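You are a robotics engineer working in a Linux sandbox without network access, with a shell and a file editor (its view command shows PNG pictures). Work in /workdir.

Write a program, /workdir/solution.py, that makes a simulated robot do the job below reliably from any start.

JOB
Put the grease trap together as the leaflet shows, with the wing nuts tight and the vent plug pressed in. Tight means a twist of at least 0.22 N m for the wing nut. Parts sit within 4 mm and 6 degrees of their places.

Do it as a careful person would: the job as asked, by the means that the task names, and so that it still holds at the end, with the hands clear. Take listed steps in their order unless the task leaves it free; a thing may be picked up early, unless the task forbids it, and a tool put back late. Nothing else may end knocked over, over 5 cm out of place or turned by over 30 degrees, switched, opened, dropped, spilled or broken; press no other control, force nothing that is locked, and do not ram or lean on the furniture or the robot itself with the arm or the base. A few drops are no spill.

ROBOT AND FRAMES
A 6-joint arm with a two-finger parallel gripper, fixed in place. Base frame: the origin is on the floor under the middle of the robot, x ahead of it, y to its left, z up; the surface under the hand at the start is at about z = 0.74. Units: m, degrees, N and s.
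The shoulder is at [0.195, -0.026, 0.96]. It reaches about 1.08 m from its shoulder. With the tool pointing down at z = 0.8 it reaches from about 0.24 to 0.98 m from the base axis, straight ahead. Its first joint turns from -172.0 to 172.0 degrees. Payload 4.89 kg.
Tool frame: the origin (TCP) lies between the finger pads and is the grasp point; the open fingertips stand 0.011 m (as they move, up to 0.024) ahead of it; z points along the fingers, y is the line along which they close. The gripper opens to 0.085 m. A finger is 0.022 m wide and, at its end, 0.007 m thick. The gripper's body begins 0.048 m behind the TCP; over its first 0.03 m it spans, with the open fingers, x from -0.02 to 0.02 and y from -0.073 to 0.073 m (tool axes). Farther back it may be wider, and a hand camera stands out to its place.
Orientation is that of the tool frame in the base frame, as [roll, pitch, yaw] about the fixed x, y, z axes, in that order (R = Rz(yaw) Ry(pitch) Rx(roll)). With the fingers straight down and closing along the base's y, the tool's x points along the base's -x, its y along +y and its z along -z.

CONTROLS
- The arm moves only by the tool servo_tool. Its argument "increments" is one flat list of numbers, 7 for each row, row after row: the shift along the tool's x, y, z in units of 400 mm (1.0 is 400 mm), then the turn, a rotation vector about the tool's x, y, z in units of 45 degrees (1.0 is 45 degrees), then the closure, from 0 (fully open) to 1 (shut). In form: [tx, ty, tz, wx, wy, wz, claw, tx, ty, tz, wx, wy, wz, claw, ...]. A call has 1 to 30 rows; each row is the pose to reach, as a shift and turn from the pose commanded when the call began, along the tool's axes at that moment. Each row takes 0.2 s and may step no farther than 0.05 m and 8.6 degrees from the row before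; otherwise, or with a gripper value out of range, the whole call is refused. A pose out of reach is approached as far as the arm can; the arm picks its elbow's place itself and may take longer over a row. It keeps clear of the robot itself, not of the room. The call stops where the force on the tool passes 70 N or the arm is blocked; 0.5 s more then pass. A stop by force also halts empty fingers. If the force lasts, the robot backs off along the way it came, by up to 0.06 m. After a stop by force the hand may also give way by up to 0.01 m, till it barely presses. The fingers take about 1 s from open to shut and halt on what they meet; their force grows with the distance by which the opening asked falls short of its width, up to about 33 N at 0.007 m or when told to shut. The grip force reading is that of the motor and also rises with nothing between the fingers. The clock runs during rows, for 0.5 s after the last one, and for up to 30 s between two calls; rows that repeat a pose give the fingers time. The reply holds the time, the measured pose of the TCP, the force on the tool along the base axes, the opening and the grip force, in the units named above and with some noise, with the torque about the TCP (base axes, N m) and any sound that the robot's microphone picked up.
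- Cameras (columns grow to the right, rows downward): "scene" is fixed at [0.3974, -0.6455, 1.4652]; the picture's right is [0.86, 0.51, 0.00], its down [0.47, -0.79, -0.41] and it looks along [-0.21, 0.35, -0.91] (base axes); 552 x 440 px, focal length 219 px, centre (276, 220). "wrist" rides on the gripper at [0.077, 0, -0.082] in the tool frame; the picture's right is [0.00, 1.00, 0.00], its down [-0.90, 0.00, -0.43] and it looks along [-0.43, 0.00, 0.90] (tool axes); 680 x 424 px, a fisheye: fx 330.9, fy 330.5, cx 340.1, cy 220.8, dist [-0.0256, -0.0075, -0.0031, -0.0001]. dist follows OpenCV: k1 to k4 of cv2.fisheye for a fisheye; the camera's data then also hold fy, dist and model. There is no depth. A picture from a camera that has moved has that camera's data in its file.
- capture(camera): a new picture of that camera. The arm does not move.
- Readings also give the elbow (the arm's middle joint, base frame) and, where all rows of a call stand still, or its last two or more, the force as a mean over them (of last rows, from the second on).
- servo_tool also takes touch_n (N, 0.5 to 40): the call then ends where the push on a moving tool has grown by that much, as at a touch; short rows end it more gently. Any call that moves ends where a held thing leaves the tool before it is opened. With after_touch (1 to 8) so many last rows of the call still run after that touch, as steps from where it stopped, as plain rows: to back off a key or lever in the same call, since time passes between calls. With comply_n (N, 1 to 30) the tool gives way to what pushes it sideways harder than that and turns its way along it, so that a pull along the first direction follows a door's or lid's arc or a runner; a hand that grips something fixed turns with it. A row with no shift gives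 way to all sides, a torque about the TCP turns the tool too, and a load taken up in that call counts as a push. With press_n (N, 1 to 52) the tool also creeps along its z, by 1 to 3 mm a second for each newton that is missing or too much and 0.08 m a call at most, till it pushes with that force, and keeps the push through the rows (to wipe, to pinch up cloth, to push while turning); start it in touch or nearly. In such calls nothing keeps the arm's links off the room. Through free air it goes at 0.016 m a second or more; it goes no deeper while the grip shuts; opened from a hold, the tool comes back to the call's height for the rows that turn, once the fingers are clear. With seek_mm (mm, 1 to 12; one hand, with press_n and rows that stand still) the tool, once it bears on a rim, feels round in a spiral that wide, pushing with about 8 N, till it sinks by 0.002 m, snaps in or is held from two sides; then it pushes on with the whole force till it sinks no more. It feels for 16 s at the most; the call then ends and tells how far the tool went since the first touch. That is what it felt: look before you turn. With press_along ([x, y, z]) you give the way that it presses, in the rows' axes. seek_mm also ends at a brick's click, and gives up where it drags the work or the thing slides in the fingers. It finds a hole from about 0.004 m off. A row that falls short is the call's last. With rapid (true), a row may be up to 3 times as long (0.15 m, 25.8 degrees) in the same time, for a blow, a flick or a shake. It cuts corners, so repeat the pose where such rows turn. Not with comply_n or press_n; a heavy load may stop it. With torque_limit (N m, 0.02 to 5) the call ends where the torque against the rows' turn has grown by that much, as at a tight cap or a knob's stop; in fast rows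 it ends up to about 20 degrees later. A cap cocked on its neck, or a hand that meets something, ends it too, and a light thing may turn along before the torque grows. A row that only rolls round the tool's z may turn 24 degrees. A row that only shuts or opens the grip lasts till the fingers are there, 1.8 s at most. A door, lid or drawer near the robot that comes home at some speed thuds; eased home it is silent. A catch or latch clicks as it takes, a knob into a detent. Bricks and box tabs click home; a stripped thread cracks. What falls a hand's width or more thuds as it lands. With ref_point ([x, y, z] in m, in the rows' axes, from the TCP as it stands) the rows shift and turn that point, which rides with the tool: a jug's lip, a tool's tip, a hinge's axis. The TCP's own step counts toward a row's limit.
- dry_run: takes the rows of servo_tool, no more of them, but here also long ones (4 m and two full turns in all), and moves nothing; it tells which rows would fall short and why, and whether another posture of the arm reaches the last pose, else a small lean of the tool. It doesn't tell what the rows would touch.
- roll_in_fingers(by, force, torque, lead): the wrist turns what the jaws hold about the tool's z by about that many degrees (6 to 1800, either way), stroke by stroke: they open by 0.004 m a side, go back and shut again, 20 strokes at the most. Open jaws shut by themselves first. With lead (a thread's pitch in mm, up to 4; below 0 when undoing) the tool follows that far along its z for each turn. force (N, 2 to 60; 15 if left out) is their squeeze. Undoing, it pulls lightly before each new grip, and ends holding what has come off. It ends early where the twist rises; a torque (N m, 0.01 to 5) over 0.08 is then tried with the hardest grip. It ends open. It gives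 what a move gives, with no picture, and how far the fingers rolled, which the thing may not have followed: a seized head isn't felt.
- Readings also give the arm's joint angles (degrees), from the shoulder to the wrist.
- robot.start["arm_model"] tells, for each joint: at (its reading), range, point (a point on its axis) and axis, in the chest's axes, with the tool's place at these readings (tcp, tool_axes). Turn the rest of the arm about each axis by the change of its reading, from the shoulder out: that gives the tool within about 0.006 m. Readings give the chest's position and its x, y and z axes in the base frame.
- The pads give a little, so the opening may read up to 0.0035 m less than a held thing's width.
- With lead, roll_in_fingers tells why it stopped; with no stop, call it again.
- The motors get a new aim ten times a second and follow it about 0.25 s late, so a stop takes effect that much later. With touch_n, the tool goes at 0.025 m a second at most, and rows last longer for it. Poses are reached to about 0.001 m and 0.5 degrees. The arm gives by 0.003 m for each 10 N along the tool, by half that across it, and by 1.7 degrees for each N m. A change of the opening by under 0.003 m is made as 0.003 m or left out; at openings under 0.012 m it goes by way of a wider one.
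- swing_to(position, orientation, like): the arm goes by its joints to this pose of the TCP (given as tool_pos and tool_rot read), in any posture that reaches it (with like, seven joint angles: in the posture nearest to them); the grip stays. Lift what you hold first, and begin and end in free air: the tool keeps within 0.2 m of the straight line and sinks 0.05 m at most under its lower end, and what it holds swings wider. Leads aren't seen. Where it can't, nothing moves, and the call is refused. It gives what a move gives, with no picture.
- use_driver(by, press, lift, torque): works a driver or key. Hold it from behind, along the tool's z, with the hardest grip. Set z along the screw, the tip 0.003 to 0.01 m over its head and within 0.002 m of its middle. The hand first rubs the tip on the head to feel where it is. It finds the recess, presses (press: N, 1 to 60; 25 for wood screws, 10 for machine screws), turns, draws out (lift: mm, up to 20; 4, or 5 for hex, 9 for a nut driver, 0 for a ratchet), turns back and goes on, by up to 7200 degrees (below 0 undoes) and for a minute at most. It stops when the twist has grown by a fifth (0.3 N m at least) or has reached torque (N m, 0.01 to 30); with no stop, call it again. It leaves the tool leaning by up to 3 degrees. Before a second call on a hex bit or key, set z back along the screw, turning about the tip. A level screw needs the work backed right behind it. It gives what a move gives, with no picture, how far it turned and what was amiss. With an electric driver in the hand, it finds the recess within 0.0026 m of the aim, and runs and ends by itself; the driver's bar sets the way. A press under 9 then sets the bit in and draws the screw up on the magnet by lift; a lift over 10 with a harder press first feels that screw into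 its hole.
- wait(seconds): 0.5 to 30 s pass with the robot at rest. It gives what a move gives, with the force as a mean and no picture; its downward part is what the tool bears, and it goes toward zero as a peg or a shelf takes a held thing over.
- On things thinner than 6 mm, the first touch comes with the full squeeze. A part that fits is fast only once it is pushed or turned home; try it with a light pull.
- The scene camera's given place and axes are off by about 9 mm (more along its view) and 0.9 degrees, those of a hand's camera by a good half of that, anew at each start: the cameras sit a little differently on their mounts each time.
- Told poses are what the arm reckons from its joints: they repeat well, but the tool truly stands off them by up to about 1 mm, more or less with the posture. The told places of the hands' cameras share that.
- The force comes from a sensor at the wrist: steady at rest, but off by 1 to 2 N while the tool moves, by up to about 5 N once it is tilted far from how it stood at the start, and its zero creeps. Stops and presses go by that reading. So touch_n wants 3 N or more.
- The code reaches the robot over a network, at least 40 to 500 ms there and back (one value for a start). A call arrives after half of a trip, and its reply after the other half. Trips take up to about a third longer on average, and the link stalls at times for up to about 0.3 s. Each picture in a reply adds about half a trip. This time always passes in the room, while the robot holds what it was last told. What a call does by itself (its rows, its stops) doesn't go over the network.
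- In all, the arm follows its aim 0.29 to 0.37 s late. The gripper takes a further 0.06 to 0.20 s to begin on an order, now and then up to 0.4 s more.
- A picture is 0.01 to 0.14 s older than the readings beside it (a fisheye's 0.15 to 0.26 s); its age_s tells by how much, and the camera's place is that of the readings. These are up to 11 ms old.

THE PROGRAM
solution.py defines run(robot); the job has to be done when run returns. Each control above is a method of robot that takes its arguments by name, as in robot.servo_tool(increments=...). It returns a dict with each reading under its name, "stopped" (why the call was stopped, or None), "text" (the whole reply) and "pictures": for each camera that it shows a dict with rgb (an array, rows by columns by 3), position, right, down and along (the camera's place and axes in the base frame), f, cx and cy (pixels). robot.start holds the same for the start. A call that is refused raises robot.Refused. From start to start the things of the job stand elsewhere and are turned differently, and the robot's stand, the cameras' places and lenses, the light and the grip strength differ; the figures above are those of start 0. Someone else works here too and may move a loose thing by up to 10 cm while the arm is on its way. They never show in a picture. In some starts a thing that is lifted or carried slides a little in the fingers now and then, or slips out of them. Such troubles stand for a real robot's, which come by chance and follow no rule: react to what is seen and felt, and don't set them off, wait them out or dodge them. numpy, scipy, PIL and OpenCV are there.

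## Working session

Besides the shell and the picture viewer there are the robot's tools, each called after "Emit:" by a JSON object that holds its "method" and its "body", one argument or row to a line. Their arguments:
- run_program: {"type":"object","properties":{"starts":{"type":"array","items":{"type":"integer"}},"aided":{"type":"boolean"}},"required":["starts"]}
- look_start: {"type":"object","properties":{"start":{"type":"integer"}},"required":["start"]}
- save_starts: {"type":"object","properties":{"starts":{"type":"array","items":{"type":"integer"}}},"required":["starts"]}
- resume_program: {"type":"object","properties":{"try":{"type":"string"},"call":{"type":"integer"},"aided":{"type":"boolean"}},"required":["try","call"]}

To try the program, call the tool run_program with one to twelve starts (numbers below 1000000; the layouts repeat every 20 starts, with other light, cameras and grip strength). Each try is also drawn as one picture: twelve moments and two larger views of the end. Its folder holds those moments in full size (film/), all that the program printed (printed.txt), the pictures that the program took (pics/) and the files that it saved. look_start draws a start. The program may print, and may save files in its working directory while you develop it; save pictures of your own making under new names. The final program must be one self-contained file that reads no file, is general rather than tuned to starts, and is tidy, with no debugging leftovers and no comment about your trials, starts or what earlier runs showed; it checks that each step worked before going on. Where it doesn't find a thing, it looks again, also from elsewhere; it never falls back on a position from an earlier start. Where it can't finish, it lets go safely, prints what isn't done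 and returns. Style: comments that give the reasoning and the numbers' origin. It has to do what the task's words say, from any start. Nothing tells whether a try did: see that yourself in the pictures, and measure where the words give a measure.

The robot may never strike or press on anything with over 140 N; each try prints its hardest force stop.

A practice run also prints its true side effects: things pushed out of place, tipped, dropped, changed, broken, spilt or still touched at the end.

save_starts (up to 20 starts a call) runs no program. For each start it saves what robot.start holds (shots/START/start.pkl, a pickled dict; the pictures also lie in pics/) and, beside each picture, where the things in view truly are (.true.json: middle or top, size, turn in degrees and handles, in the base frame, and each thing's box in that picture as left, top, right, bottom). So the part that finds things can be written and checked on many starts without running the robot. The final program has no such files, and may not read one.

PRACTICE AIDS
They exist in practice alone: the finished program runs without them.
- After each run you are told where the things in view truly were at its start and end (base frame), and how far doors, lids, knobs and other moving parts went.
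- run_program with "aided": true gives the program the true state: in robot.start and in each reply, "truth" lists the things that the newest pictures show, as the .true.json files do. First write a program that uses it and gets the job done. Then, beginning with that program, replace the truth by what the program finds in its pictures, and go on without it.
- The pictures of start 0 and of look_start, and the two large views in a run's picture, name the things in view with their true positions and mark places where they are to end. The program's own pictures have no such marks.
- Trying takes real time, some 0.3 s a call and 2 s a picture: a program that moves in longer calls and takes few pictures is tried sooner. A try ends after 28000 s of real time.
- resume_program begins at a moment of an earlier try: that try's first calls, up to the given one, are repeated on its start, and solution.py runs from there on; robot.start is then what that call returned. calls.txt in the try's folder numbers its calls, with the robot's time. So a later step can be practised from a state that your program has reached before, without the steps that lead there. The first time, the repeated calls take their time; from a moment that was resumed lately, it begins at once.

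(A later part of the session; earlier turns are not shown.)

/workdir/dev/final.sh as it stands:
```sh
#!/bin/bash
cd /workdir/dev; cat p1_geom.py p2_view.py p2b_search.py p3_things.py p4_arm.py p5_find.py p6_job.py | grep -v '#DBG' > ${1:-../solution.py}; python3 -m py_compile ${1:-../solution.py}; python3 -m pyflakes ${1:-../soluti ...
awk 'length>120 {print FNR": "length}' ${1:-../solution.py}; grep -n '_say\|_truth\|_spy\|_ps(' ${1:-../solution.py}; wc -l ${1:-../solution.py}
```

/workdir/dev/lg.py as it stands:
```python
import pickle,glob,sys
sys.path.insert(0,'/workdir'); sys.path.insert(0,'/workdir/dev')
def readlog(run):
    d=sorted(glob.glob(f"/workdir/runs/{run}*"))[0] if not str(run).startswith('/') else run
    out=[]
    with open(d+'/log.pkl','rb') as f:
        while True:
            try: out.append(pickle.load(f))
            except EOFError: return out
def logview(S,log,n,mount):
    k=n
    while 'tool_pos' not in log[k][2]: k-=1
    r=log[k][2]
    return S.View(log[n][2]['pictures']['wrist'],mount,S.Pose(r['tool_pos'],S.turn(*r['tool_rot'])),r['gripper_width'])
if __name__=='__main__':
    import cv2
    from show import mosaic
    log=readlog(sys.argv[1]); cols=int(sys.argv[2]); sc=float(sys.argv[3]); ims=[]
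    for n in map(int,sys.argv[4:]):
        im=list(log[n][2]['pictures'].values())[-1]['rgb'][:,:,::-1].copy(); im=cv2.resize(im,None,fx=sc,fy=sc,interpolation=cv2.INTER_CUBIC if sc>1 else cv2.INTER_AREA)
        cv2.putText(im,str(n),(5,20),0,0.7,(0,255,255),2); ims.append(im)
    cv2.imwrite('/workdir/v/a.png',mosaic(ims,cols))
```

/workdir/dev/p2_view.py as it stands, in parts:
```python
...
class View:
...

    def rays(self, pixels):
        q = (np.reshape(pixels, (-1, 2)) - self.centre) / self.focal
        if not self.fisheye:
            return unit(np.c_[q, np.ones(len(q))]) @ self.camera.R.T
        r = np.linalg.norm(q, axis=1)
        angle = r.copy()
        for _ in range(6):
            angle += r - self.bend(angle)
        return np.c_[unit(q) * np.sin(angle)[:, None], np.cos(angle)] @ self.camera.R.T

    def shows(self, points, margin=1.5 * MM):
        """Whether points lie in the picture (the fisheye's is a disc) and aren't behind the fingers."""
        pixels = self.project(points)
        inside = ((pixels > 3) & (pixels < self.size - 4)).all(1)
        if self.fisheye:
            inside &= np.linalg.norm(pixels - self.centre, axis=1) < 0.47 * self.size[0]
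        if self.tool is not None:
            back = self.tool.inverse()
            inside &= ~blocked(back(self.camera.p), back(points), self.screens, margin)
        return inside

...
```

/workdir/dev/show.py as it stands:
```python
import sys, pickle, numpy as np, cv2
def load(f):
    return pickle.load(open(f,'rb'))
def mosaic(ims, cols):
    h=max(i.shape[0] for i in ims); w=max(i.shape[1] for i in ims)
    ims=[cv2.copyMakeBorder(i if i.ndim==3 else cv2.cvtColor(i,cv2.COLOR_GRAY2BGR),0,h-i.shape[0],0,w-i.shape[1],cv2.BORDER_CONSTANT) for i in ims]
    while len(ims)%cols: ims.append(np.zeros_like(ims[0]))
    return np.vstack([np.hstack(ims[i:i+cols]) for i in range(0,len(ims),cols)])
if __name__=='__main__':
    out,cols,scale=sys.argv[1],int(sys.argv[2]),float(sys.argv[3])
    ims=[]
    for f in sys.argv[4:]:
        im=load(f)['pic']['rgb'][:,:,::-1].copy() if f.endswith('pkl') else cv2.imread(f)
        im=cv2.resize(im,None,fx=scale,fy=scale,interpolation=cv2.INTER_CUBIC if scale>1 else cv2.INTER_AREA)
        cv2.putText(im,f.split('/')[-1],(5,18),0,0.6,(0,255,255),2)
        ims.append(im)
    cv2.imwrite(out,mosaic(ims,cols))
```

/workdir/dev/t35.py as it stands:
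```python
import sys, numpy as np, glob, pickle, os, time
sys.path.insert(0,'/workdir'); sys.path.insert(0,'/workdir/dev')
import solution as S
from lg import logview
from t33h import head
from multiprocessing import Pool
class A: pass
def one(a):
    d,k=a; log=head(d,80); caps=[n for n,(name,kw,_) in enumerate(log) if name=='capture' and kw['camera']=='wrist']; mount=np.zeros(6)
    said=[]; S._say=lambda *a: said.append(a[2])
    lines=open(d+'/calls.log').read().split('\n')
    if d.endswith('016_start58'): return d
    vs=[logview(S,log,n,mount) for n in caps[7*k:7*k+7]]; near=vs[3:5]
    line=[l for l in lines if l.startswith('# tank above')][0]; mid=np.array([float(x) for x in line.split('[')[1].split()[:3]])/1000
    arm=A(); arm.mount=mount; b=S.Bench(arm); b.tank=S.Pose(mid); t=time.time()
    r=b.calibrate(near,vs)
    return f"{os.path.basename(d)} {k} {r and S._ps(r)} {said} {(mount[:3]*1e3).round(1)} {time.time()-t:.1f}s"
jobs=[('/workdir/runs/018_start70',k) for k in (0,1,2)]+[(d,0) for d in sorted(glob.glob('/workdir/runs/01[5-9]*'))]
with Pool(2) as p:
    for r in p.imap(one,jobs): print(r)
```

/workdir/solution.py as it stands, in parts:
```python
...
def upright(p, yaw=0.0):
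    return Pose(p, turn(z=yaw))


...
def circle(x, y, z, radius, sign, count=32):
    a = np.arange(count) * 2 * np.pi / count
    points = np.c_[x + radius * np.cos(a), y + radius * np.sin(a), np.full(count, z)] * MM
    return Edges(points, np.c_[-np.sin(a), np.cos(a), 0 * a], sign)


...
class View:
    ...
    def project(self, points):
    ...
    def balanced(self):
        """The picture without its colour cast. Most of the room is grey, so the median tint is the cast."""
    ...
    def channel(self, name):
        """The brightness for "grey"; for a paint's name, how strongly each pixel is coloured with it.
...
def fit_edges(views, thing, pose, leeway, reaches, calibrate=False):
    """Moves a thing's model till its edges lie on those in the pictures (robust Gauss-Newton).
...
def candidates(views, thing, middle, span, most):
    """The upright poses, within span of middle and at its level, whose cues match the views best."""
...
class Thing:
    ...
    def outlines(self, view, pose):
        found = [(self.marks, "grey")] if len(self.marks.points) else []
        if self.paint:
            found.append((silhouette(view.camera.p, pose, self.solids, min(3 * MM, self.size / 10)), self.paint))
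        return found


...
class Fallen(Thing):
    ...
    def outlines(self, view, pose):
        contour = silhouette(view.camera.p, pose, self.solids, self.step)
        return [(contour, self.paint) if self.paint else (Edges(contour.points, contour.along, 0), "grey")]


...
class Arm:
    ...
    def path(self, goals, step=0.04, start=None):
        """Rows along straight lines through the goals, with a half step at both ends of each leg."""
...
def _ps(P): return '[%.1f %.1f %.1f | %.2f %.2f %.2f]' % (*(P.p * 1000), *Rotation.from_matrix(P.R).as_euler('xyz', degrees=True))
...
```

```bash
cd /workdir/dev; python3 - <<'E'
s=open('p2_view.py').read()
a=s.index('    def rays'); b=s.index('    def shows')
s=s[:a]+s[b:]
open('p2_view.py','w').write(s)
E
./final.sh /tmp/final.py; python3 unused.py /tmp/final.py; ./build.sh; python3 t35.py 2>&1 | head -4; cat ev.sh
```

```text
1559 /tmp/final.py
unused global run
018_start70 0 [555.9 5.2 853.0 | 0.00 0.00 8.66] [np.float64(0.98)] [ 2.7 -6.3 -0.1] 1.4s
018_start70 1 [556.0 5.2 853.0 | 0.00 0.00 8.66] [np.float64(0.99)] [ 2.9 -7.  -0. ] 1.5s
018_start70 2 [555.9 5.3 853.0 | 0.00 0.00 8.69] [np.float64(0.98)] [ 2.9 -6.5 -0.2] 1.4s
015_start14 0 [557.4 -512.3 853.0 | 0.00 0.00 111.93] [np.float64(0.98)] [ 5.1  2.3 -7.1] 1.5s
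#!/bin/bash
# ev.sh RUN first last pattern
awk -v a=$2 -v b=$3 '/^[0-9]/{n=$1} /^#/{if(n>=a&&n<=b)print n, $0}' /workdir/runs/$1/calls.log | grep -E "$4" | sed "s/'//g; s/ 0.00 0.00//g; s/\.\([0-9]\)[0-9] /.\1 /g" | cut -c1-${5:-170}
```

Emit:
{"method": "run_program", "body": {
  "starts": [80,82,83,87,90,92,95,97,81,84,85,86]
}}

```text
start 80: the program ran to its end; ended at 1203 s after 418 calls; force stops 0; side effects: none; picture: runs/019_start80/film.png
truly, at the start (base frame, m): grease trap tank middle [0.356, -0.631, 0.806], turned -137.0 degrees; blue baffle middle [0.22, -0.901, 0.791], turned -51.0 degrees; yellow baffle middle [0.144, -0.808, 0.791], turned -51.0 degrees; green baffle middle [0.182, -0.854, 0.791], turned -51.0 degrees; strainer basket middle [0.109, -0.726, 0.789], turned -141.0 degrees; skimming cup middle [0.028, -0.793, 0.776], turned -141.0 degrees; inlet pipe middle [0.118, -0.965, 0.771], turned -141.0 degrees; outlet pipe middle [0.064, -0.9, 0.786], turned -141.0 degrees; trap lid middle [0.696, -0.358, 0.771], turned 12.0 degrees; wing nut middle [0.352, -0.459, 0.751], turned 45.0 degrees; wing nut middle [0.487, -0.44, 0.754], turned -133.0 degrees; wing nut middle [0.531, -0.481, 0.754], turned -133.0 degrees; wing nut middle [0.574, -0.522, 0.754], turned -133.0 degrees; vent plug middle [0.618, -0.563, 0.758], turned -133.0 degrees; grease trap parts tray middle [0.585, -0.423, 0.748], turned -133.0 degrees
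truly, at the end (base frame, m): grease trap tank middle [0.357, -0.633, 0.806], turned -137.0 degrees; trap lid middle [0.357, -0.635, 0.871], turned -137.0 degrees; wing nut middle [0.425, -0.503, 0.867], turned -23.0 degrees; wing nut middle [0.491, -0.574, 0.867], turned -27.0 degrees; wing nut middle [0.223, -0.692, 0.867], turned -25.0 degrees; wing nut middle [0.289, -0.762, 0.867], turned -25.0 degrees; vent plug middle [0.295, -0.693, 0.867], turned 149.0 degrees; grease trap parts tray middle [0.112, -0.84, 0.752], turned -141.0 degrees; grease trap leaflet middle [0.634, -0.806, 0.873], turned -136.0 degrees
The grease trap is put together.

start 82: the program ran to its end; ended at 1384 s after 456 calls; force stops 0; side effects: none; picture: runs/019_start82/film.png
truly, at the start (base frame, m): grease trap tank middle [0.528, 0.494, 0.806], turned 51.0 degrees; blue baffle middle [0.842, 0.399, 0.791], turned 47.0 degrees; yellow baffle middle [0.76, 0.311, 0.791], turned 47.0 degrees; green baffle middle [0.801, 0.355, 0.791], turned 47.0 degrees; strainer basket middle [0.684, 0.266, 0.789], turned -43.0 degrees; skimming cup middle [0.761, 0.194, 0.776], turned -43.0 degrees; inlet pipe middle [0.919, 0.307, 0.771], turned -43.0 degrees; outlet pipe middle [0.862, 0.244, 0.786], turned -43.0 degrees; trap lid middle [0.316, 0.838, 0.771], turned -156.0 degrees; wing nut middle [0.359, 0.507, 0.751], turned 83.0 degrees; wing nut middle [0.368, 0.621, 0.754], turned -45.0 degrees; wing nut middle [0.411, 0.663, 0.754], turned -45.0 degrees; wing nut middle [0.453, 0.706, 0.754], turned -45.0 degrees; vent plug middle [0.495, 0.748, 0.758], turned -45.0 degrees
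truly, at the end (base frame, m): grease trap tank middle [0.528, 0.495, 0.806], turned 51.0 degrees; trap lid middle [0.529, 0.495, 0.871], turned 51.0 degrees; wing nut middle [0.403, 0.418, 0.867], turned 74.0 degrees; wing nut middle [0.578, 0.632, 0.867], turned -73.0 degrees; wing nut middle [0.478, 0.358, 0.867], turned -105.0 degrees; wing nut middle [0.652, 0.571, 0.867], turned -107.0 degrees; vent plug middle [0.582, 0.561, 0.867], turned -39.0 degrees; grease trap leaflet middle [0.847, 0.662, 0.873], turned -43.0 degrees; grease trap parts tray middle [0.354, 0.719, 0.748], turned -45.0 degrees; grease trap parts tray middle [0.796, 0.284, 0.752], turned -43.0 degrees
The grease trap is put together.

start 83: the program ran to its end; ended at 1110 s after 409 calls; force stops 0; side effects: none; picture: runs/019_start83/film.png
truly, at the start (base frame, m): grease trap tank middle [0.696, 0.004, 0.806], turned -87.0 degrees; blue baffle middle [0.84, -0.265, 0.791], turned 0.0 degrees; yellow baffle middle [0.72, -0.265, 0.791], turned 0.0 degrees; green baffle middle [0.78, -0.265, 0.791], turned 0.0 degrees; strainer basket middle [0.635, -0.24, 0.789], turned -90.0 degrees; skimming cup middle [0.635, -0.345, 0.776], turned -90.0 degrees; inlet pipe middle [0.825, -0.385, 0.771], turned -90.0 degrees; outlet pipe middle [0.74, -0.385, 0.786], turned -90.0 degrees; trap lid middle [0.593, 0.388, 0.77], turned 171.0 degrees; wing nut middle [0.581, 0.252, 0.754], turned -90.0 degrees; wing nut middle [0.641, 0.252, 0.754], turned -90.0 degrees; wing nut middle [0.701, 0.252, 0.754], turned -90.0 degrees; wing nut middle [0.761, 0.252, 0.754], turned -90.0 degrees; vent plug middle [0.821, 0.252, 0.758], turned -90.0 degrees; grease trap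 parts tray middle [0.725, -0.31, 0.752], turned -90.0 degrees
truly, at the end (base frame, m): grease trap tank middle [0.696, 0.004, 0.806], turned -87.0 degrees; trap lid middle [0.696, 0.005, 0.871], turned -87.0 degrees; wing nut middle [0.642, 0.139, 0.867], turned -120.0 degrees; wing nut middle [0.738, 0.144, 0.867], turned 55.0 degrees; wing nut middle [0.654, -0.136, 0.867], turned 22.0 degrees; wing nut middle [0.75, -0.132, 0.867], turned 24.0 degrees; vent plug middle [0.7, -0.08, 0.867], turned 169.0 degrees; grease trap parts tray middle [0.725, -0.31, 0.752], turned -90.0 degrees; grease trap leaflet middle [1.017, -0.046, 0.873], turned -93.0 degrees
The grease trap is put together.

start 87: the program ran to its end; ended at 1097 s after 386 calls; force stops 0; side effects: none; picture: runs/019_start87/film.png
truly, at the start (base frame, m): grease trap tank middle [0.656, -0.209, 0.806], turned -26.0 degrees; blue baffle middle [0.795, -0.472, 0.791], turned 11.0 degrees; yellow baffle middle [0.678, -0.495, 0.791], turned 11.0 degrees; green baffle middle [0.737, -0.484, 0.791], turned 11.0 degrees; strainer basket middle [0.59, -0.487, 0.789], turned -79.0 degrees; skimming cup middle [0.61, -0.59, 0.776], turned -79.0 degrees; inlet pipe middle [0.804, -0.592, 0.771], turned -79.0 degrees; outlet pipe middle [0.721, -0.609, 0.786], turned -79.0 degrees; trap lid middle [0.785, 0.187, 0.771], turned 19.0 degrees; wing nut middle [0.465, 0.012, 0.751], turned 29.0 degrees; wing nut middle [0.665, 0.03, 0.754], turned -90.0 degrees; wing nut middle [0.725, 0.03, 0.754], turned -90.0 degrees; wing nut middle [0.785, 0.03, 0.754], turned -90.0 degrees; vent plug middle [0.845, 0.03, 0.758], turned -90.0 degrees; grease trap parts tray middle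 [0.725, 0.11, 0.748], turned -90.0 degrees
truly, at the end (base frame, m): grease trap tank middle [0.656, -0.208, 0.806], turned -26.0 degrees; trap lid middle [0.657, -0.207, 0.871], turned -26.0 degrees; wing nut middle [0.552, -0.105, 0.867], turned 27.0 degrees; wing nut middle [0.76, -0.311, 0.867], turned 29.0 degrees; wing nut middle [0.801, -0.225, 0.867], turned 27.0 degrees; wing nut middle [0.511, -0.192, 0.867], turned 37.0 degrees; vent plug middle [0.734, -0.244, 0.867], turned -102.0 degrees; grease trap leaflet middle [1.022, -0.172, 0.873], turned -91.0 degrees; grease trap parts tray middle [0.691, -0.538, 0.752], turned -79.0 degrees
The grease trap is put together.

start 90: the program ran to its end; ended at 1239 s after 407 calls; force stops 0; side effects: none; picture: runs/019_start90/film.png
truly, at the start (base frame, m): grease trap tank middle [0.557, 0.006, 0.806], turned 9.0 degrees; blue baffle middle [0.668, -0.231, 0.791], turned 8.0 degrees; yellow baffle middle [0.549, -0.247, 0.791], turned 8.0 degrees; green baffle middle [0.608, -0.239, 0.791], turned 8.0 degrees; strainer basket middle [0.461, -0.234, 0.789], turned -82.0 degrees; skimming cup middle [0.475, -0.338, 0.776], turned -82.0 degrees; inlet pipe middle [0.669, -0.352, 0.771], turned -82.0 degrees; outlet pipe middle [0.585, -0.364, 0.786], turned -82.0 degrees; trap lid middle [0.565, 0.389, 0.771], turned -9.0 degrees; wing nut middle [0.555, 0.235, 0.754], turned -89.0 degrees; wing nut middle [0.615, 0.236, 0.754], turned -89.0 degrees; wing nut middle [0.675, 0.237, 0.754], turned -89.0 degrees; vent plug middle [0.735, 0.239, 0.758], turned -89.0 degrees; grease trap parts tray middle [0.56, -0.291, 0.752], turned -82.0 degrees
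truly, at the end (base frame, m): grease trap tank middle [0.557, 0.006, 0.806], turned 9.0 degrees; outlet pipe middle [0.658, 0.022, 0.802], turned -28.0 degrees; trap lid middle [0.558, 0.006, 0.871], turned 9.0 degrees; wing nut middle [0.484, 0.204, 0.754], turned -163.0 degrees; wing nut middle [0.427, -0.062, 0.867], turned -152.0 degrees; vent plug middle [0.73, 0.251, 0.758], turned -89.0 degrees; grease trap parts tray middle [0.609, 0.33, 0.748], turned -89.0 degrees
Stopped, as the wing nut sits badly between the fingers. Not done: wing nut, vent plug.

start 92: the program ran to its end; ended at 1156 s after 400 calls; force stops 0; side effects: none; picture: runs/019_start92/film.png
truly, at the start (base frame, m): grease trap tank middle [0.692, -0.055, 0.806], turned -170.0 degrees; blue baffle middle [0.81, -0.315, 0.791], turned 1.0 degrees; yellow baffle middle [0.69, -0.318, 0.791], turned 1.0 degrees; green baffle middle [0.75, -0.316, 0.791], turned 1.0 degrees; strainer basket middle [0.605, -0.295, 0.789], turned -89.0 degrees; skimming cup middle [0.607, -0.4, 0.776], turned -89.0 degrees; inlet pipe middle [0.798, -0.435, 0.771], turned -89.0 degrees; outlet pipe middle [0.713, -0.437, 0.786], turned -89.0 degrees; trap lid middle [0.782, 0.367, 0.771], turned 163.0 degrees; wing nut middle [0.611, 0.089, 0.751], turned 87.0 degrees; wing nut middle [0.68, 0.188, 0.754], turned -91.0 degrees; wing nut middle [0.74, 0.187, 0.754], turned -91.0 degrees; vent plug middle [0.86, 0.184, 0.758], turned -91.0 degrees
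truly, at the end (base frame, m): grease trap tank middle [0.691, -0.055, 0.806], turned -170.0 degrees; trap lid middle [0.692, -0.055, 0.871], turned -170.0 degrees; wing nut middle [0.836, -0.078, 0.867], turned -143.0 degrees; wing nut middle [0.819, 0.017, 0.867], turned -144.0 degrees; wing nut middle [0.564, -0.126, 0.867], turned -150.0 degrees; wing nut middle [0.547, -0.032, 0.867], turned -151.0 degrees; vent plug middle [0.608, -0.07, 0.867], turned -81.0 degrees; grease trap parts tray middle [0.696, -0.362, 0.752], turned -89.0 degrees
The grease trap is put together.

start 95: the program ran to its end; ended at 1159 s after 415 calls; force stops 0; side effects: none; picture: runs/019_start95/film.png
truly, at the start (base frame, m): grease trap tank middle [0.543, 0.063, 0.806], turned 5.0 degrees; blue baffle middle [0.689, -0.25, 0.791], turned 2.0 degrees; yellow baffle middle [0.57, -0.254, 0.791], turned 2.0 degrees; green baffle middle [0.629, -0.252, 0.791], turned 2.0 degrees; strainer basket middle [0.484, -0.232, 0.789], turned -88.0 degrees; skimming cup middle [0.487, -0.337, 0.776], turned -88.0 degrees; inlet pipe middle [0.679, -0.371, 0.771], turned -88.0 degrees; outlet pipe middle [0.594, -0.374, 0.786], turned -88.0 degrees; trap lid middle [0.673, 0.472, 0.771], turned -170.0 degrees; wing nut middle [0.503, 0.18, 0.751], turned -14.0 degrees; wing nut middle [0.554, 0.29, 0.754], turned -85.0 degrees; wing nut middle [0.614, 0.295, 0.754], turned -85.0 degrees; wing nut middle [0.674, 0.3, 0.754], turned -85.0 degrees; vent plug middle [0.734, 0.305, 0.758], turned -85.0 degrees
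truly, at the end (base frame, m): grease trap tank middle [0.542, 0.063, 0.806], turned 5.0 degrees; trap lid middle [0.543, 0.064, 0.871], turned 5.0 degrees; wing nut middle [0.401, 0.1, 0.867], turned 61.0 degrees; wing nut middle [0.409, 0.004, 0.867], turned -157.0 degrees; wing nut middle [0.676, 0.122, 0.867], turned -121.0 degrees; wing nut middle [0.684, 0.026, 0.867], turned -151.0 degrees; vent plug middle [0.628, 0.072, 0.867], turned -96.0 degrees; grease trap leaflet middle [0.894, -0.048, 0.873], turned -97.0 degrees; grease trap parts tray middle [0.608, 0.375, 0.748], turned -85.0 degrees
The grease trap is put together.

start 97: the program ran to its end; ended at 1109 s after 394 calls; force stops 0; side effects: none; picture: runs/019_start97/film.png
truly, at the start (base frame, m): grease trap tank middle [0.464, 0.538, 0.806], turned 65.0 degrees; blue baffle middle [0.79, 0.428, 0.791], turned 40.0 degrees; yellow baffle middle [0.697, 0.352, 0.791], turned 40.0 degrees; green baffle middle [0.743, 0.39, 0.791], turned 40.0 degrees; strainer basket middle [0.616, 0.316, 0.789], turned -50.0 degrees; skimming cup middle [0.683, 0.236, 0.776], turned -50.0 degrees; inlet pipe middle [0.855, 0.326, 0.771], turned -50.0 degrees; outlet pipe middle [0.789, 0.272, 0.786], turned -50.0 degrees; trap lid middle [0.202, 0.853, 0.771], turned 68.0 degrees; wing nut middle [0.191, 0.601, 0.751], turned 65.0 degrees; wing nut middle [0.308, 0.704, 0.754], turned -45.0 degrees; wing nut middle [0.35, 0.746, 0.754], turned -45.0 degrees; wing nut middle [0.392, 0.788, 0.754], turned -45.0 degrees; vent plug middle [0.435, 0.831, 0.758], turned -45.0 degrees
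truly, at the end (base frame, m): grease trap tank middle [0.463, 0.538, 0.806], turned 65.0 degrees; trap lid middle [0.464, 0.539, 0.871], turned 65.0 degrees; wing nut middle [0.448, 0.393, 0.867], turned 88.0 degrees; wing nut middle [0.479, 0.683, 0.867], turned -92.0 degrees; wing nut middle [0.565, 0.642, 0.867], turned -95.0 degrees; wing nut middle [0.361, 0.434, 0.867], turned 87.0 degrees; vent plug middle [0.5, 0.616, 0.867], turned -40.0 degrees; grease trap leaflet middle [0.675, 0.845, 0.873], turned -45.0 degrees; grease trap parts tray middle [0.293, 0.803, 0.748], turned -45.0 degrees
The grease trap is put together.

start 81: the program ran to its end; ended at 96 s after 36 calls; force stops 0; side effects: none; picture: runs/019_start81/film.png
truly, at the start (base frame, m): grease trap tank middle [0.389, -0.623, 0.806], turned 133.0 degrees; blue baffle middle [0.229, -0.854, 0.791], turned -38.0 degrees; yellow baffle middle [0.135, -0.781, 0.791], turned -38.0 degrees; green baffle middle [0.182, -0.818, 0.791], turned -38.0 degrees; strainer basket middle [0.083, -0.709, 0.789], turned -128.0 degrees; skimming cup middle [0.018, -0.792, 0.776], turned -128.0 degrees; inlet pipe middle [0.144, -0.94, 0.771], turned -128.0 degrees; outlet pipe middle [0.077, -0.888, 0.786], turned -128.0 degrees; trap lid middle [0.683, -0.343, 0.771], turned 164.0 degrees; wing nut middle [0.36, -0.448, 0.751], turned -37.0 degrees; wing nut middle [0.461, -0.419, 0.754], turned -136.0 degrees; wing nut middle [0.503, -0.462, 0.754], turned -136.0 degrees; wing nut middle [0.544, -0.506, 0.754], turned -136.0 degrees; vent plug middle [0.585, -0.549, 0.758], turned -137.0 degrees
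truly, at the end (base frame, m): grease trap tank middle [0.389, -0.623, 0.806], turned 133.0 degrees; blue baffle middle [0.229, -0.854, 0.791], turned -38.0 degrees; yellow baffle middle [0.135, -0.781, 0.791], turned -38.0 degrees; green baffle middle [0.182, -0.818, 0.791], turned -38.0 degrees; strainer basket middle [0.083, -0.709, 0.789], turned -128.0 degrees; skimming cup middle [0.018, -0.792, 0.776], turned -128.0 degrees; inlet pipe middle [0.144, -0.94, 0.771], turned -128.0 degrees; outlet pipe middle [0.077, -0.888, 0.786], turned -128.0 degrees; trap lid middle [0.683, -0.343, 0.771], turned 164.0 degrees; wing nut middle [0.461, -0.419, 0.754], turned -136.0 degrees; wing nut middle [0.503, -0.462, 0.754], turned -136.0 degrees; wing nut middle [0.544, -0.506, 0.754], turned -136.0 degrees; vent plug middle [0.585, -0.549, 0.758], turned -137.0 degrees; grease trap leaflet middle [0.607, -0.808, 0.873], turned -136.0 degrees
Stopped, as no yellow baffle was found. Not done: yellow baffle, green baffle, blue baffle, strainer basket, skimming cup, outlet pipe, inlet pipe, lid, wing nut, wing nut, wing nut, wing nut, vent plug.

start 84: the program ran to its end; ended at 1177 s after 419 calls; force stops 0; side effects: none; picture: runs/019_start84/film.png
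truly, at the start (base frame, m): grease trap tank middle [0.586, -0.273, 0.806], turned -5.0 degrees; blue baffle middle [0.719, -0.481, 0.791], turned 23.0 degrees; yellow baffle middle [0.608, -0.527, 0.791], turned 23.0 degrees; green baffle middle [0.664, -0.504, 0.791], turned 23.0 degrees; strainer basket middle [0.52, -0.537, 0.789], turned -67.0 degrees; skimming cup middle [0.561, -0.634, 0.776], turned -67.0 degrees; inlet pipe middle [0.752, -0.597, 0.771], turned -67.0 degrees; outlet pipe middle [0.673, -0.63, 0.786], turned -67.0 degrees; trap lid middle [0.569, 0.14, 0.771], turned 32.0 degrees; wing nut middle [0.524, -0.072, 0.754], turned -149.0 degrees; wing nut middle [0.589, -0.013, 0.754], turned -69.0 degrees; wing nut middle [0.645, 0.008, 0.754], turned -69.0 degrees; wing nut middle [0.701, 0.03, 0.754], turned -69.0 degrees; vent plug middle [0.757, 0.052, 0.758], turned -69.0 degrees
truly, at the end (base frame, m): grease trap tank middle [0.587, -0.273, 0.806], turned -5.0 degrees; trap lid middle [0.588, -0.274, 0.871], turned -5.0 degrees; wing nut middle [0.453, -0.213, 0.867], turned -162.0 degrees; wing nut middle [0.72, -0.334, 0.867], turned 17.0 degrees; wing nut middle [0.445, -0.309, 0.867], turned -5.0 degrees; wing nut middle [0.728, -0.238, 0.867], turned 16.0 degrees; vent plug middle [0.672, -0.282, 0.867], turned -74.0 degrees; grease trap leaflet middle [0.958, -0.239, 0.873], turned -93.0 degrees; grease trap parts tray middle [0.63, -0.567, 0.752], turned -67.0 degrees
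The grease trap is put together.

start 85: the program ran to its end; ended at 1161 s after 410 calls; force stops 0; side effects: none; picture: runs/019_start85/film.png
truly, at the start (base frame, m): grease trap tank middle [0.646, -0.116, 0.806], turned 173.0 degrees; blue baffle middle [0.809, -0.357, 0.791], turned -2.0 degrees; yellow baffle middle [0.689, -0.352, 0.791], turned -2.0 degrees; green baffle middle [0.749, -0.355, 0.791], turned -2.0 degrees; strainer basket middle [0.605, -0.324, 0.789], turned -92.0 degrees; skimming cup middle [0.601, -0.429, 0.776], turned -92.0 degrees; inlet pipe middle [0.79, -0.476, 0.771], turned -92.0 degrees; outlet pipe middle [0.705, -0.473, 0.786], turned -92.0 degrees; trap lid middle [0.695, 0.346, 0.771], turned 67.0 degrees; wing nut middle [0.558, 0.048, 0.751], turned -116.0 degrees; wing nut middle [0.665, 0.13, 0.754], turned -90.0 degrees; wing nut middle [0.725, 0.13, 0.754], turned -90.0 degrees
truly, at the end (base frame, m): grease trap tank middle [0.646, -0.116, 0.806], turned 173.0 degrees; trap lid middle [0.646, -0.117, 0.871], turned 173.0 degrees; wing nut middle [0.777, -0.18, 0.867], turned 14.0 degrees; wing nut middle [0.514, -0.052, 0.867], turned 20.0 degrees; wing nut middle [0.503, -0.148, 0.867], turned 20.0 degrees; wing nut middle [0.788, -0.085, 0.867], turned -134.0 degrees; vent plug middle [0.561, -0.107, 0.867], turned -96.0 degrees; grease trap parts tray middle [0.693, -0.398, 0.752], turned -92.0 degrees
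The grease trap is put together.

start 86: the program ran to its end; ended at 533 s after 197 calls; force stops 0; side effects: none; picture: runs/019_start86/film.png
truly, at the start (base frame, m): grease trap tank middle [0.456, 0.483, 0.806], turned 40.0 degrees; blue baffle middle [0.707, 0.372, 0.791], turned 51.0 degrees; yellow baffle middle [0.631, 0.279, 0.791], turned 51.0 degrees; green baffle middle [0.669, 0.325, 0.791], turned 51.0 degrees; strainer basket middle [0.557, 0.229, 0.789], turned -39.0 degrees; skimming cup middle [0.639, 0.163, 0.776], turned -39.0 degrees; inlet pipe middle [0.79, 0.284, 0.771], turned -39.0 degrees; outlet pipe middle [0.736, 0.219, 0.786], turned -39.0 degrees; trap lid middle [0.296, 0.835, 0.768], turned 42.0 degrees; wing nut middle [0.235, 0.382, 0.751], turned -144.0 degrees; wing nut middle [0.283, 0.641, 0.754], turned -47.0 degrees; wing nut middle [0.327, 0.681, 0.754], turned -47.0 degrees; wing nut middle [0.371, 0.722, 0.754], turned -47.0 degrees; vent plug middle [0.415, 0.763, 0.758], turned -47.0 degrees
truly, at the end (base frame, m): grease trap tank middle [0.456, 0.483, 0.806], turned 40.0 degrees; blue baffle middle [0.707, 0.372, 0.791], turned 51.0 degrees; yellow baffle middle [0.453, 0.481, 0.797], turned 40.0 degrees; green baffle middle [0.508, 0.537, 0.803], turned 41.0 degrees; strainer basket middle [0.558, 0.229, 0.789], turned -39.0 degrees; skimming cup middle [0.639, 0.162, 0.776], turned -39.0 degrees; inlet pipe middle [0.79, 0.284, 0.771], turned -39.0 degrees; outlet pipe middle [0.736, 0.218, 0.786], turned -39.0 degrees; trap lid middle [0.296, 0.835, 0.768], turned 42.0 degrees; wing nut middle [0.235, 0.382, 0.751], turned -144.0 degrees; wing nut middle [0.283, 0.641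, 0.754], turned -47.0 degrees; wing nut middle [0.327, 0.681, 0.754], turned -47.0 degrees; wing nut middle [0.371, 0.722, 0.754], turned -47.0 degrees; vent plug middle [0.415, 0.763, 0.758], turned -47.0 degrees; grease trap leaflet middle [0.743, 0.637, 0.873], turned -44.0 degrees; grease trap parts tray middle [0.669, 0.254, 0.752], turned -39.0 degrees
Stopped, as the green baffle isn't seated. Not done: green baffle, blue baffle, strainer basket, skimming cup, outlet pipe, inlet pipe, lid, wing nut, wing nut, wing nut, wing nut, vent plug.
```

```bash
cd /workdir/dev; grep '^#' ../runs/019_start81/calls.log | cut -c1-230 | head -40; echo; for r in 80 82 83 84 85 86 87 90 92 95 97; do echo "== $r"; ./ev.sh 019_start$r 0 999 'TROUBLE|aside' 200; done
```

```text
# tank? ('[367.1 -625.0 849.4 | 0.00 0.00 132.93]', (1.0), 196)
# tank above ('[388.1 -624.1 848.1 | 0.00 0.00 132.77]', (1.0), 196)
# tank [388.7 -622.6 853.0 | 0.00 0.00 133.31] 0.98 927 [(-0.00177), (-0.00084), (-0.00479), (-0.00135), (0.00866), (-0.00786)]
# facing cup ring 0.77 0.14
# matches yellow baffle []
# matches green baffle [('[181.7 -817.3 839.4 | -0.12 -0.00 52.66]', (0.77), 516), ('[176.4 -823.8 839.6 | 0.82 0.00 52.62]', (0.51), 501)]
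# matches blue baffle [('[229.3 -854.0 839.6 | -0.05 -0.00 52.38]', (0.94), 558), ('[245.3 -833.6 839.7 | 0.04 -0.00 51.63]', (0.44), 593), ('[217.8 -869.0 840.1 | 0.16 0.00 52.78]', (0.46), 537)]
# matches strainer basket [('[82.3 -708.7 833.4 | 0.00 0.00 52.25]', (1.0), 324), ('[67.8 -697.4 833.6 | 0.00 0.00 51.94]', (0.52), 324), ('[95.3 -718.6 833.7 | 0.00 0.00 52.67]', (0.52), 324), ('[97.6 -689.5 834.2 | 0.00 0.00 51.
# matches skimming cup [('[18.0 -791.9 808.9 | 0.00 0.00 0.00]', (0.95), 469)]
# matches outlet pipe [('[76.7 -887.7 827.7 | 0.00 0.00 0.00]', (0.98), 192), ('[103.0 -706.0 833.0 | 0.00 0.00 0.00]', (0.45), 192)]
# matches inlet pipe [('[144.0 -939.7 797.7 | 0.00 0.00 0.00]', (1.0), 223), ('[546.6 -834.2 795.4 | 0.00 0.00 0.00]', (0.41), 272), ('[886.1 -942.3 798.2 | 0.00 0.00 0.00]', (0.52), 112)]
# matches lid [('[682.4 -342.9 756.3 | -0.12 0.02 164.31]', (0.82), 503), ('[135.6 -758.2 749.2 | 3.30 -0.10 142.37]', (0.47), 762)]
# matches wing nut [('[461.1 -417.7 756.1 | 0.00 0.00 44.47]', (0.73), 341), ('[543.5 -505.3 756.3 | 0.00 0.00 43.03]', (0.88), 409), ('[502.3 -461.7 756.3 | 0.00 0.00 44.32]', (0.81), 413), ('[359.5 -447.4 753.0 | 0.00 0.00 144.2
# matches vent plug [('[585.0 -548.3 769.6 | 0.00 0.00 0.00]', (0.94), 455), ('[583.5 -548.6 771.8 | 0.00 0.00 0.00]', (0.65), 456)]
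# matches yellow baffle []
# matches yellow baffle [('[134.7 -780.0 839.5 | -4.12 -0.03 52.16]', (0.58), 276)]
# matches yellow baffle []
# matches yellow baffle []
# matches yellow baffle []
# END []

== 80
231 # aside cost 2.7  [351.2 -460.6 751.8 | 44.75] [349.3 -458.6 767.5 | 180.0 10.0 134.75] [0.0 0.0 0.0 | 180.0 0.0 90.00] tilt after 10
== 82
333 # TROUBLE the fingers met something on the way down to the wing nut
340 # TROUBLE the fingers met something on the way down to the wing nut
347 # TROUBLE the fingers met something on the way down to the wing nut
357 # TROUBLE the fingers met something on the way down to the wing nut
362 # aside cost 2.6  [359.3 507.8 751.1 | 82.64] [356.5 508.1 766.7 | 180.0 10.0 172.64] [0.0 0.0 0.0 | 180.0 0.0 180.00] tilt after 10
== 83
== 84
335 # TROUBLE the fingers met something on the way down to the wing nut
345 # TROUBLE the fingers met something on the way down to the wing nut
== 85
236 # TROUBLE the arm was stopped: stopped in row 6: the held thing left the tool; the commanded pose is now the measured one
== 86
44 # TROUBLE the arm was stopped: stopped in row 16: the held thing left the tool; the commanded pose is now the measured one
49 # TROUBLE the green baffle isnt seated
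78 # TROUBLE the green baffle isnt seated
98 # TROUBLE the green baffle has slid in the fingers
122 # TROUBLE the green baffle isnt seated
151 # TROUBLE the green baffle isnt seated
171 # TROUBLE the green baffle has slid in the fingers
194 # TROUBLE the green baffle isnt seated
== 87
== 90
330 # TROUBLE the fingers missed the wing nut
339 # TROUBLE the fingers missed the wing nut
350 # TROUBLE the fingers missed the wing nut
359 # TROUBLE the fingers met something on the way down to the wing nut
371 # TROUBLE the wing nut sits badly between the fingers
382 # TROUBLE the wing nut sits badly between the fingers
393 # TROUBLE the wing nut sits badly between the fingers
404 # TROUBLE the wing nut sits badly between the fingers
== 92
== 95
329 # aside cost 5.4  [503.8 180.0 751.5 | 166.16] [502.3 185.2 766.4 | 180.0 20.0 106.16] [0.0 0.0 0.0 | 180.0 10.0 150.00] tilt after 10
== 97
```

```bash
cd /workdir/dev; grep -n capture ../runs/019_start81/calls.log | cut -d' ' -f1 | cut -d: -f2 | tr '\n' ' '; python3 - <<'E'
import sys; sys.path.insert(0,'/workdir'); sys.path.insert(0,'/workdir/dev')
import solution as S, cv2, numpy as np
from lg import readlog, logview
from show import mosaic
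log=readlog('019_start81'); caps=[n for n,(name,kw,_) in enumerate(log) if name=='capture']
ims=[]
for n in (caps[0],caps[5],caps[6]):
    v=logview(S,log,n,np.array([-0.00177,-0.00084,-0.00479,-0.00135,0.00866,-0.00786]))
    ims.append(v.picture['rgb'][:,:,::-1].copy())
    ims.append(cv2.cvtColor(np.clip(v.channel('yellow')*2,0,255).astype(np.uint8),cv2.COLOR_GRAY2BGR))
    px=v.project(np.array([[0.135,-0.781,0.839],[0.135,-0.781,0.83],[0.135,-0.781,0.80],[0.135,-0.781,0.76]])).round().astype(int)
    h=cv2.cvtColor(v.balanced(),cv2.COLOR_RGB2HSV)
    print(n,[h[y,x].round(2) for x,y in px],(v.picture['rgb'].reshape(-1,3).mean(0)/v.balanced().reshape(-1,3).mean(0)).round(2))
cv2.imwrite('/workdir/v/a.png',mosaic(ims,2))
E
```

```text
2 4 6 8 10 12 14 16 18 20 22 24 26 28 30 32 34 36 2 [array([ 41.36,   0.63, 206.33], dtype=float32), array([ 45.3 ,   0.82, 116.46], dtype=float32), array([ 41.91,   0.65, 188.88], dtype=float32), array([66.03,  0.62, 35.76], dtype=float32)] [0.9  1.02 1.08]
12 [array([ 41.14,   0.7 , 162.  ], dtype=float32), array([ 41.58,   0.74, 144.97], dtype=float32), array([ 42.7 ,   0.67, 125.46], dtype=float32), array([50.27,  0.76, 58.87], dtype=float32)] [0.9  1.02 1.08]
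14 [array([ 40.43,   0.64, 188.68], dtype=float32), array([ 41.2 ,   0.72, 235.48], dtype=float32), array([ 41.28,   0.77, 189.36], dtype=float32), array([ 42.73,   0.85, 138.46], dtype=float32)] [0.9  1.02 1.08]
```

View /workdir/v/a.png

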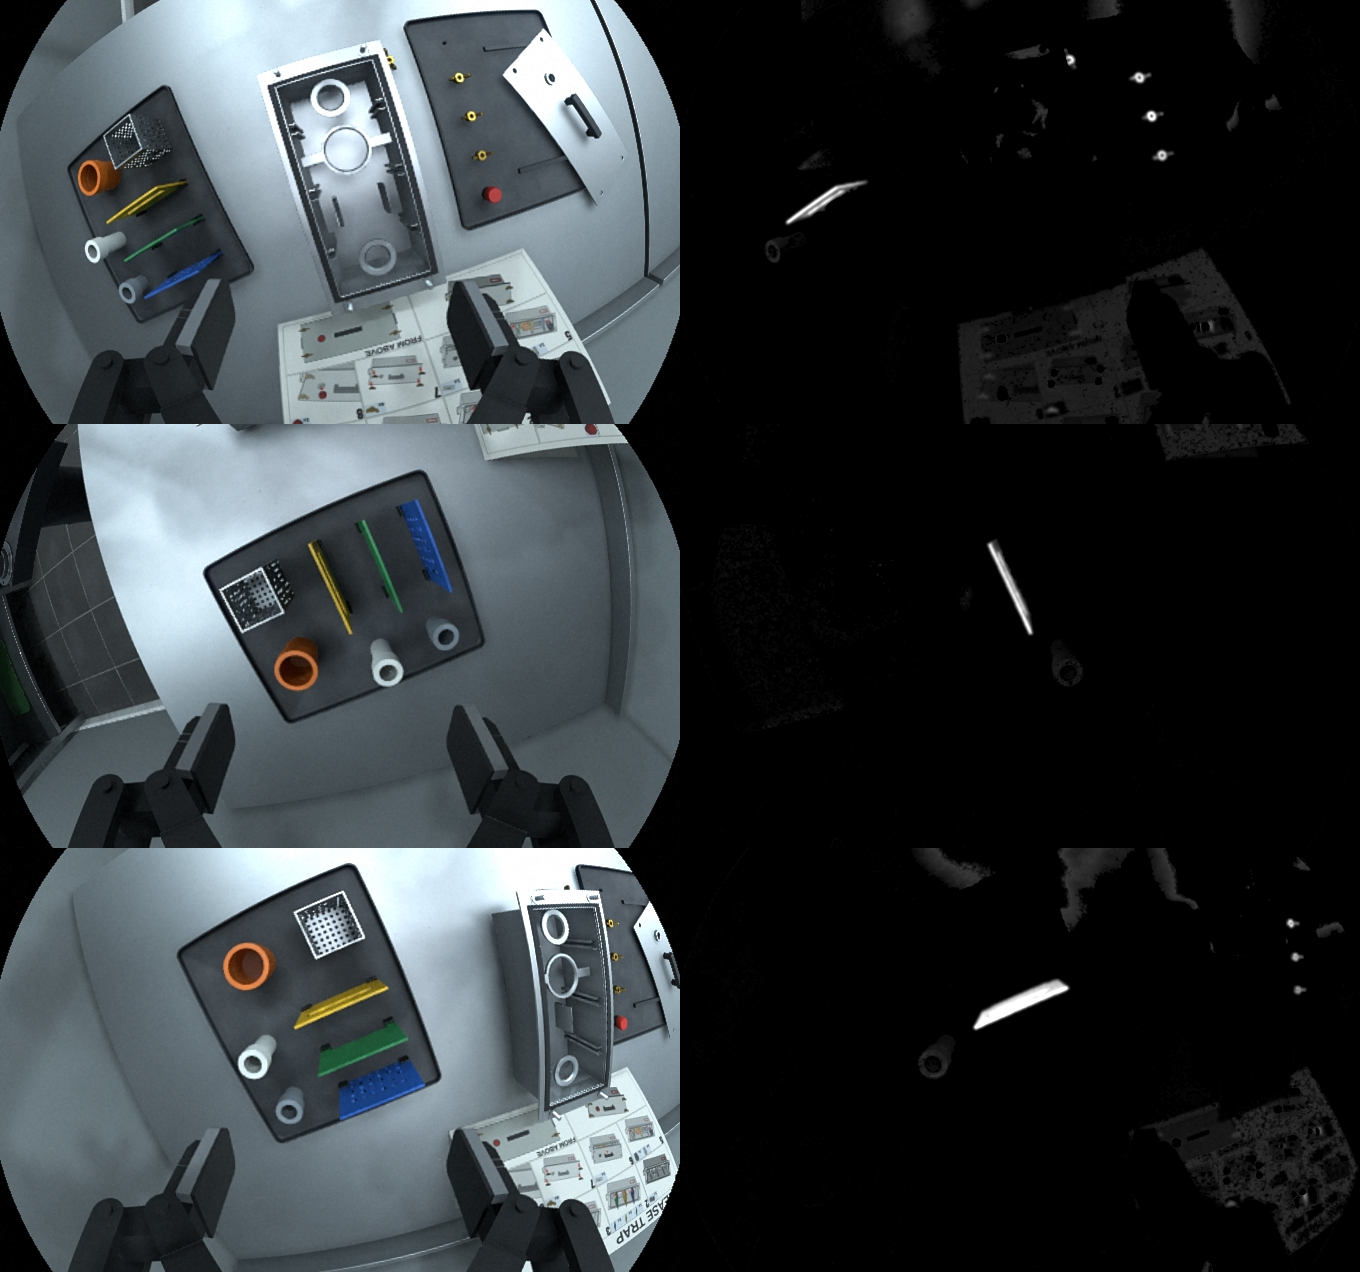

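```bash
cd /workdir/dev; cat > t38.py <<'E'
import sys; sys.path.insert(0,'/workdir'); sys.path.insert(0,'/workdir/dev')
import solution as S, cv2, numpy as np
from lg import readlog, logview
from show import mosaic
S._say=lambda *a:None
log=readlog('019_start81'); caps=[n for n,(name,kw,_) in enumerate(log) if name=='capture']
m=np.array([-0.00177,-0.00084,-0.00479,-0.00135,0.00866,-0.00786])
vs=[logview(S,log,n,m) for n in caps]
tank=np.array([.3887,-.6226,.853])
true=S.upright([.1347,-.7805,.839],52.3)
for name,views in (('survey',vs[:7]),('pair',vs[9:11])):
    for p in S.candidates(views,S.YELLOW,np.r_[tank[:2],S.YELLOW.level],0.62,4):
        f=S.fit_edges(views,S.YELLOW,p,S.YELLOW.leeway,S.FINE); g=S.fit_edges(views,S.YELLOW,p,S.YELLOW.leeway,S.ROUGH); print(name,S._ps(p),S._ps(f.pose),round(f.support,2),f.count,'rough',S._ps(g.pose),round(g.support,2))
    f=S.fit_edges(views,S.YELLOW,true,S.YELLOW.leeway,S.FINE); print('true',S._ps(f.pose),round(f.support,2),f.count)
    print([ (round((g:=S.fit_edges([v],S.YELLOW,f.pose,(0,)*6,(2,))).support,2),g.count) for v in views])
ims=[]
for v in (vs[0],vs[5],vs[6],vs[9],vs[10]):
    e=S.YELLOW.outlines(v,true)[0][0]; px=v.project(true(e.points)); c=px.mean(0).astype(int); k=5
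    for im in v.picture['rgb'][:,:,::-1], cv2.cvtColor(np.clip(v.channel('yellow')*1.3,0,255).astype(np.uint8),cv2.COLOR_GRAY2BGR):
        crop=cv2.resize(cv2.getRectSubPix(np.ascontiguousarray(im),(111,111),(float(c[0]),float(c[1]))),None,fx=3,fy=3,interpolation=cv2.INTER_CUBIC)
        for q in (px-c+55.5)*3: cv2.circle(crop,tuple(q.astype(int)),1,(0,0,255),-1)
        ims.append(crop)
cv2.imwrite('/workdir/v/a.png',mosaic(ims,4))
E
python3 t38.py
```

```text
survey [139.7 -784.6 839.0 | 0.00 0.00 53.01] [142.0 -784.0 839.1 | 2.55 -0.10 57.44] 0.29 481 rough [134.5 -779.9 841.7 | 0.73 0.01 52.10] 0.77
survey [157.7 -763.6 839.0 | 0.00 0.00 48.19] [154.6 -764.6 838.9 | 0.28 -0.01 50.76] 0.23 506 rough [145.7 -765.7 840.5 | 0.54 -0.01 51.12] 0.39
survey [121.7 -805.6 839.0 | 0.00 0.00 53.01] [119.0 -800.1 840.5 | 0.27 0.00 52.42] 0.34 470 rough [124.8 -792.1 841.5 | 1.31 0.02 51.61] 0.42
survey [103.7 -829.6 839.0 | 0.00 0.00 53.01] [103.6 -832.2 839.2 | -0.40 0.00 54.26] 0.11 463 rough [104.2 -820.0 839.4 | 2.31 -0.01 53.54] 0.24
true [134.5 -780.0 841.1 | 0.50 0.00 52.14] 0.75 476
[(np.float64(0.7), 138), (np.float64(0.51), 63), (np.float64(0.0), 0), (np.float64(0.0), 0), (np.float64(0.0), 0), (np.float64(0.72), 138), (np.float64(0.93), 138)]
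pair [136.7 -784.6 839.0 | 0.00 0.00 53.01] [134.5 -780.3 841.1 | 0.45 0.00 51.99] 0.79 276 rough [134.5 -780.2 841.2 | 0.56 0.01 51.89] 0.79
pair [154.7 -763.6 839.0 | 0.00 0.00 53.01] [152.0 -764.7 839.0 | -1.42 -0.02 51.42] 0.18 276 rough [150.0 -760.2 840.7 | 0.39 0.00 52.15] 0.45
pair [118.7 -808.6 839.0 | 0.00 0.00 53.01] [118.0 -801.6 840.9 | 0.48 0.00 52.40] 0.37 276 rough [119.5 -799.7 841.1 | 0.54 0.00 52.47] 0.38
pair [172.7 -742.6 839.0 | 0.00 0.00 48.19] [172.8 -741.2 839.3 | 3.59 -0.07 50.42] 0.28 276 rough [164.1 -742.2 840.0 | 0.16 -0.01 51.96] 0.36
true [134.5 -780.2 841.2 | 0.55 0.00 51.91] 0.79 276
[(np.float64(0.95), 138), (np.float64(0.68), 138)]
```

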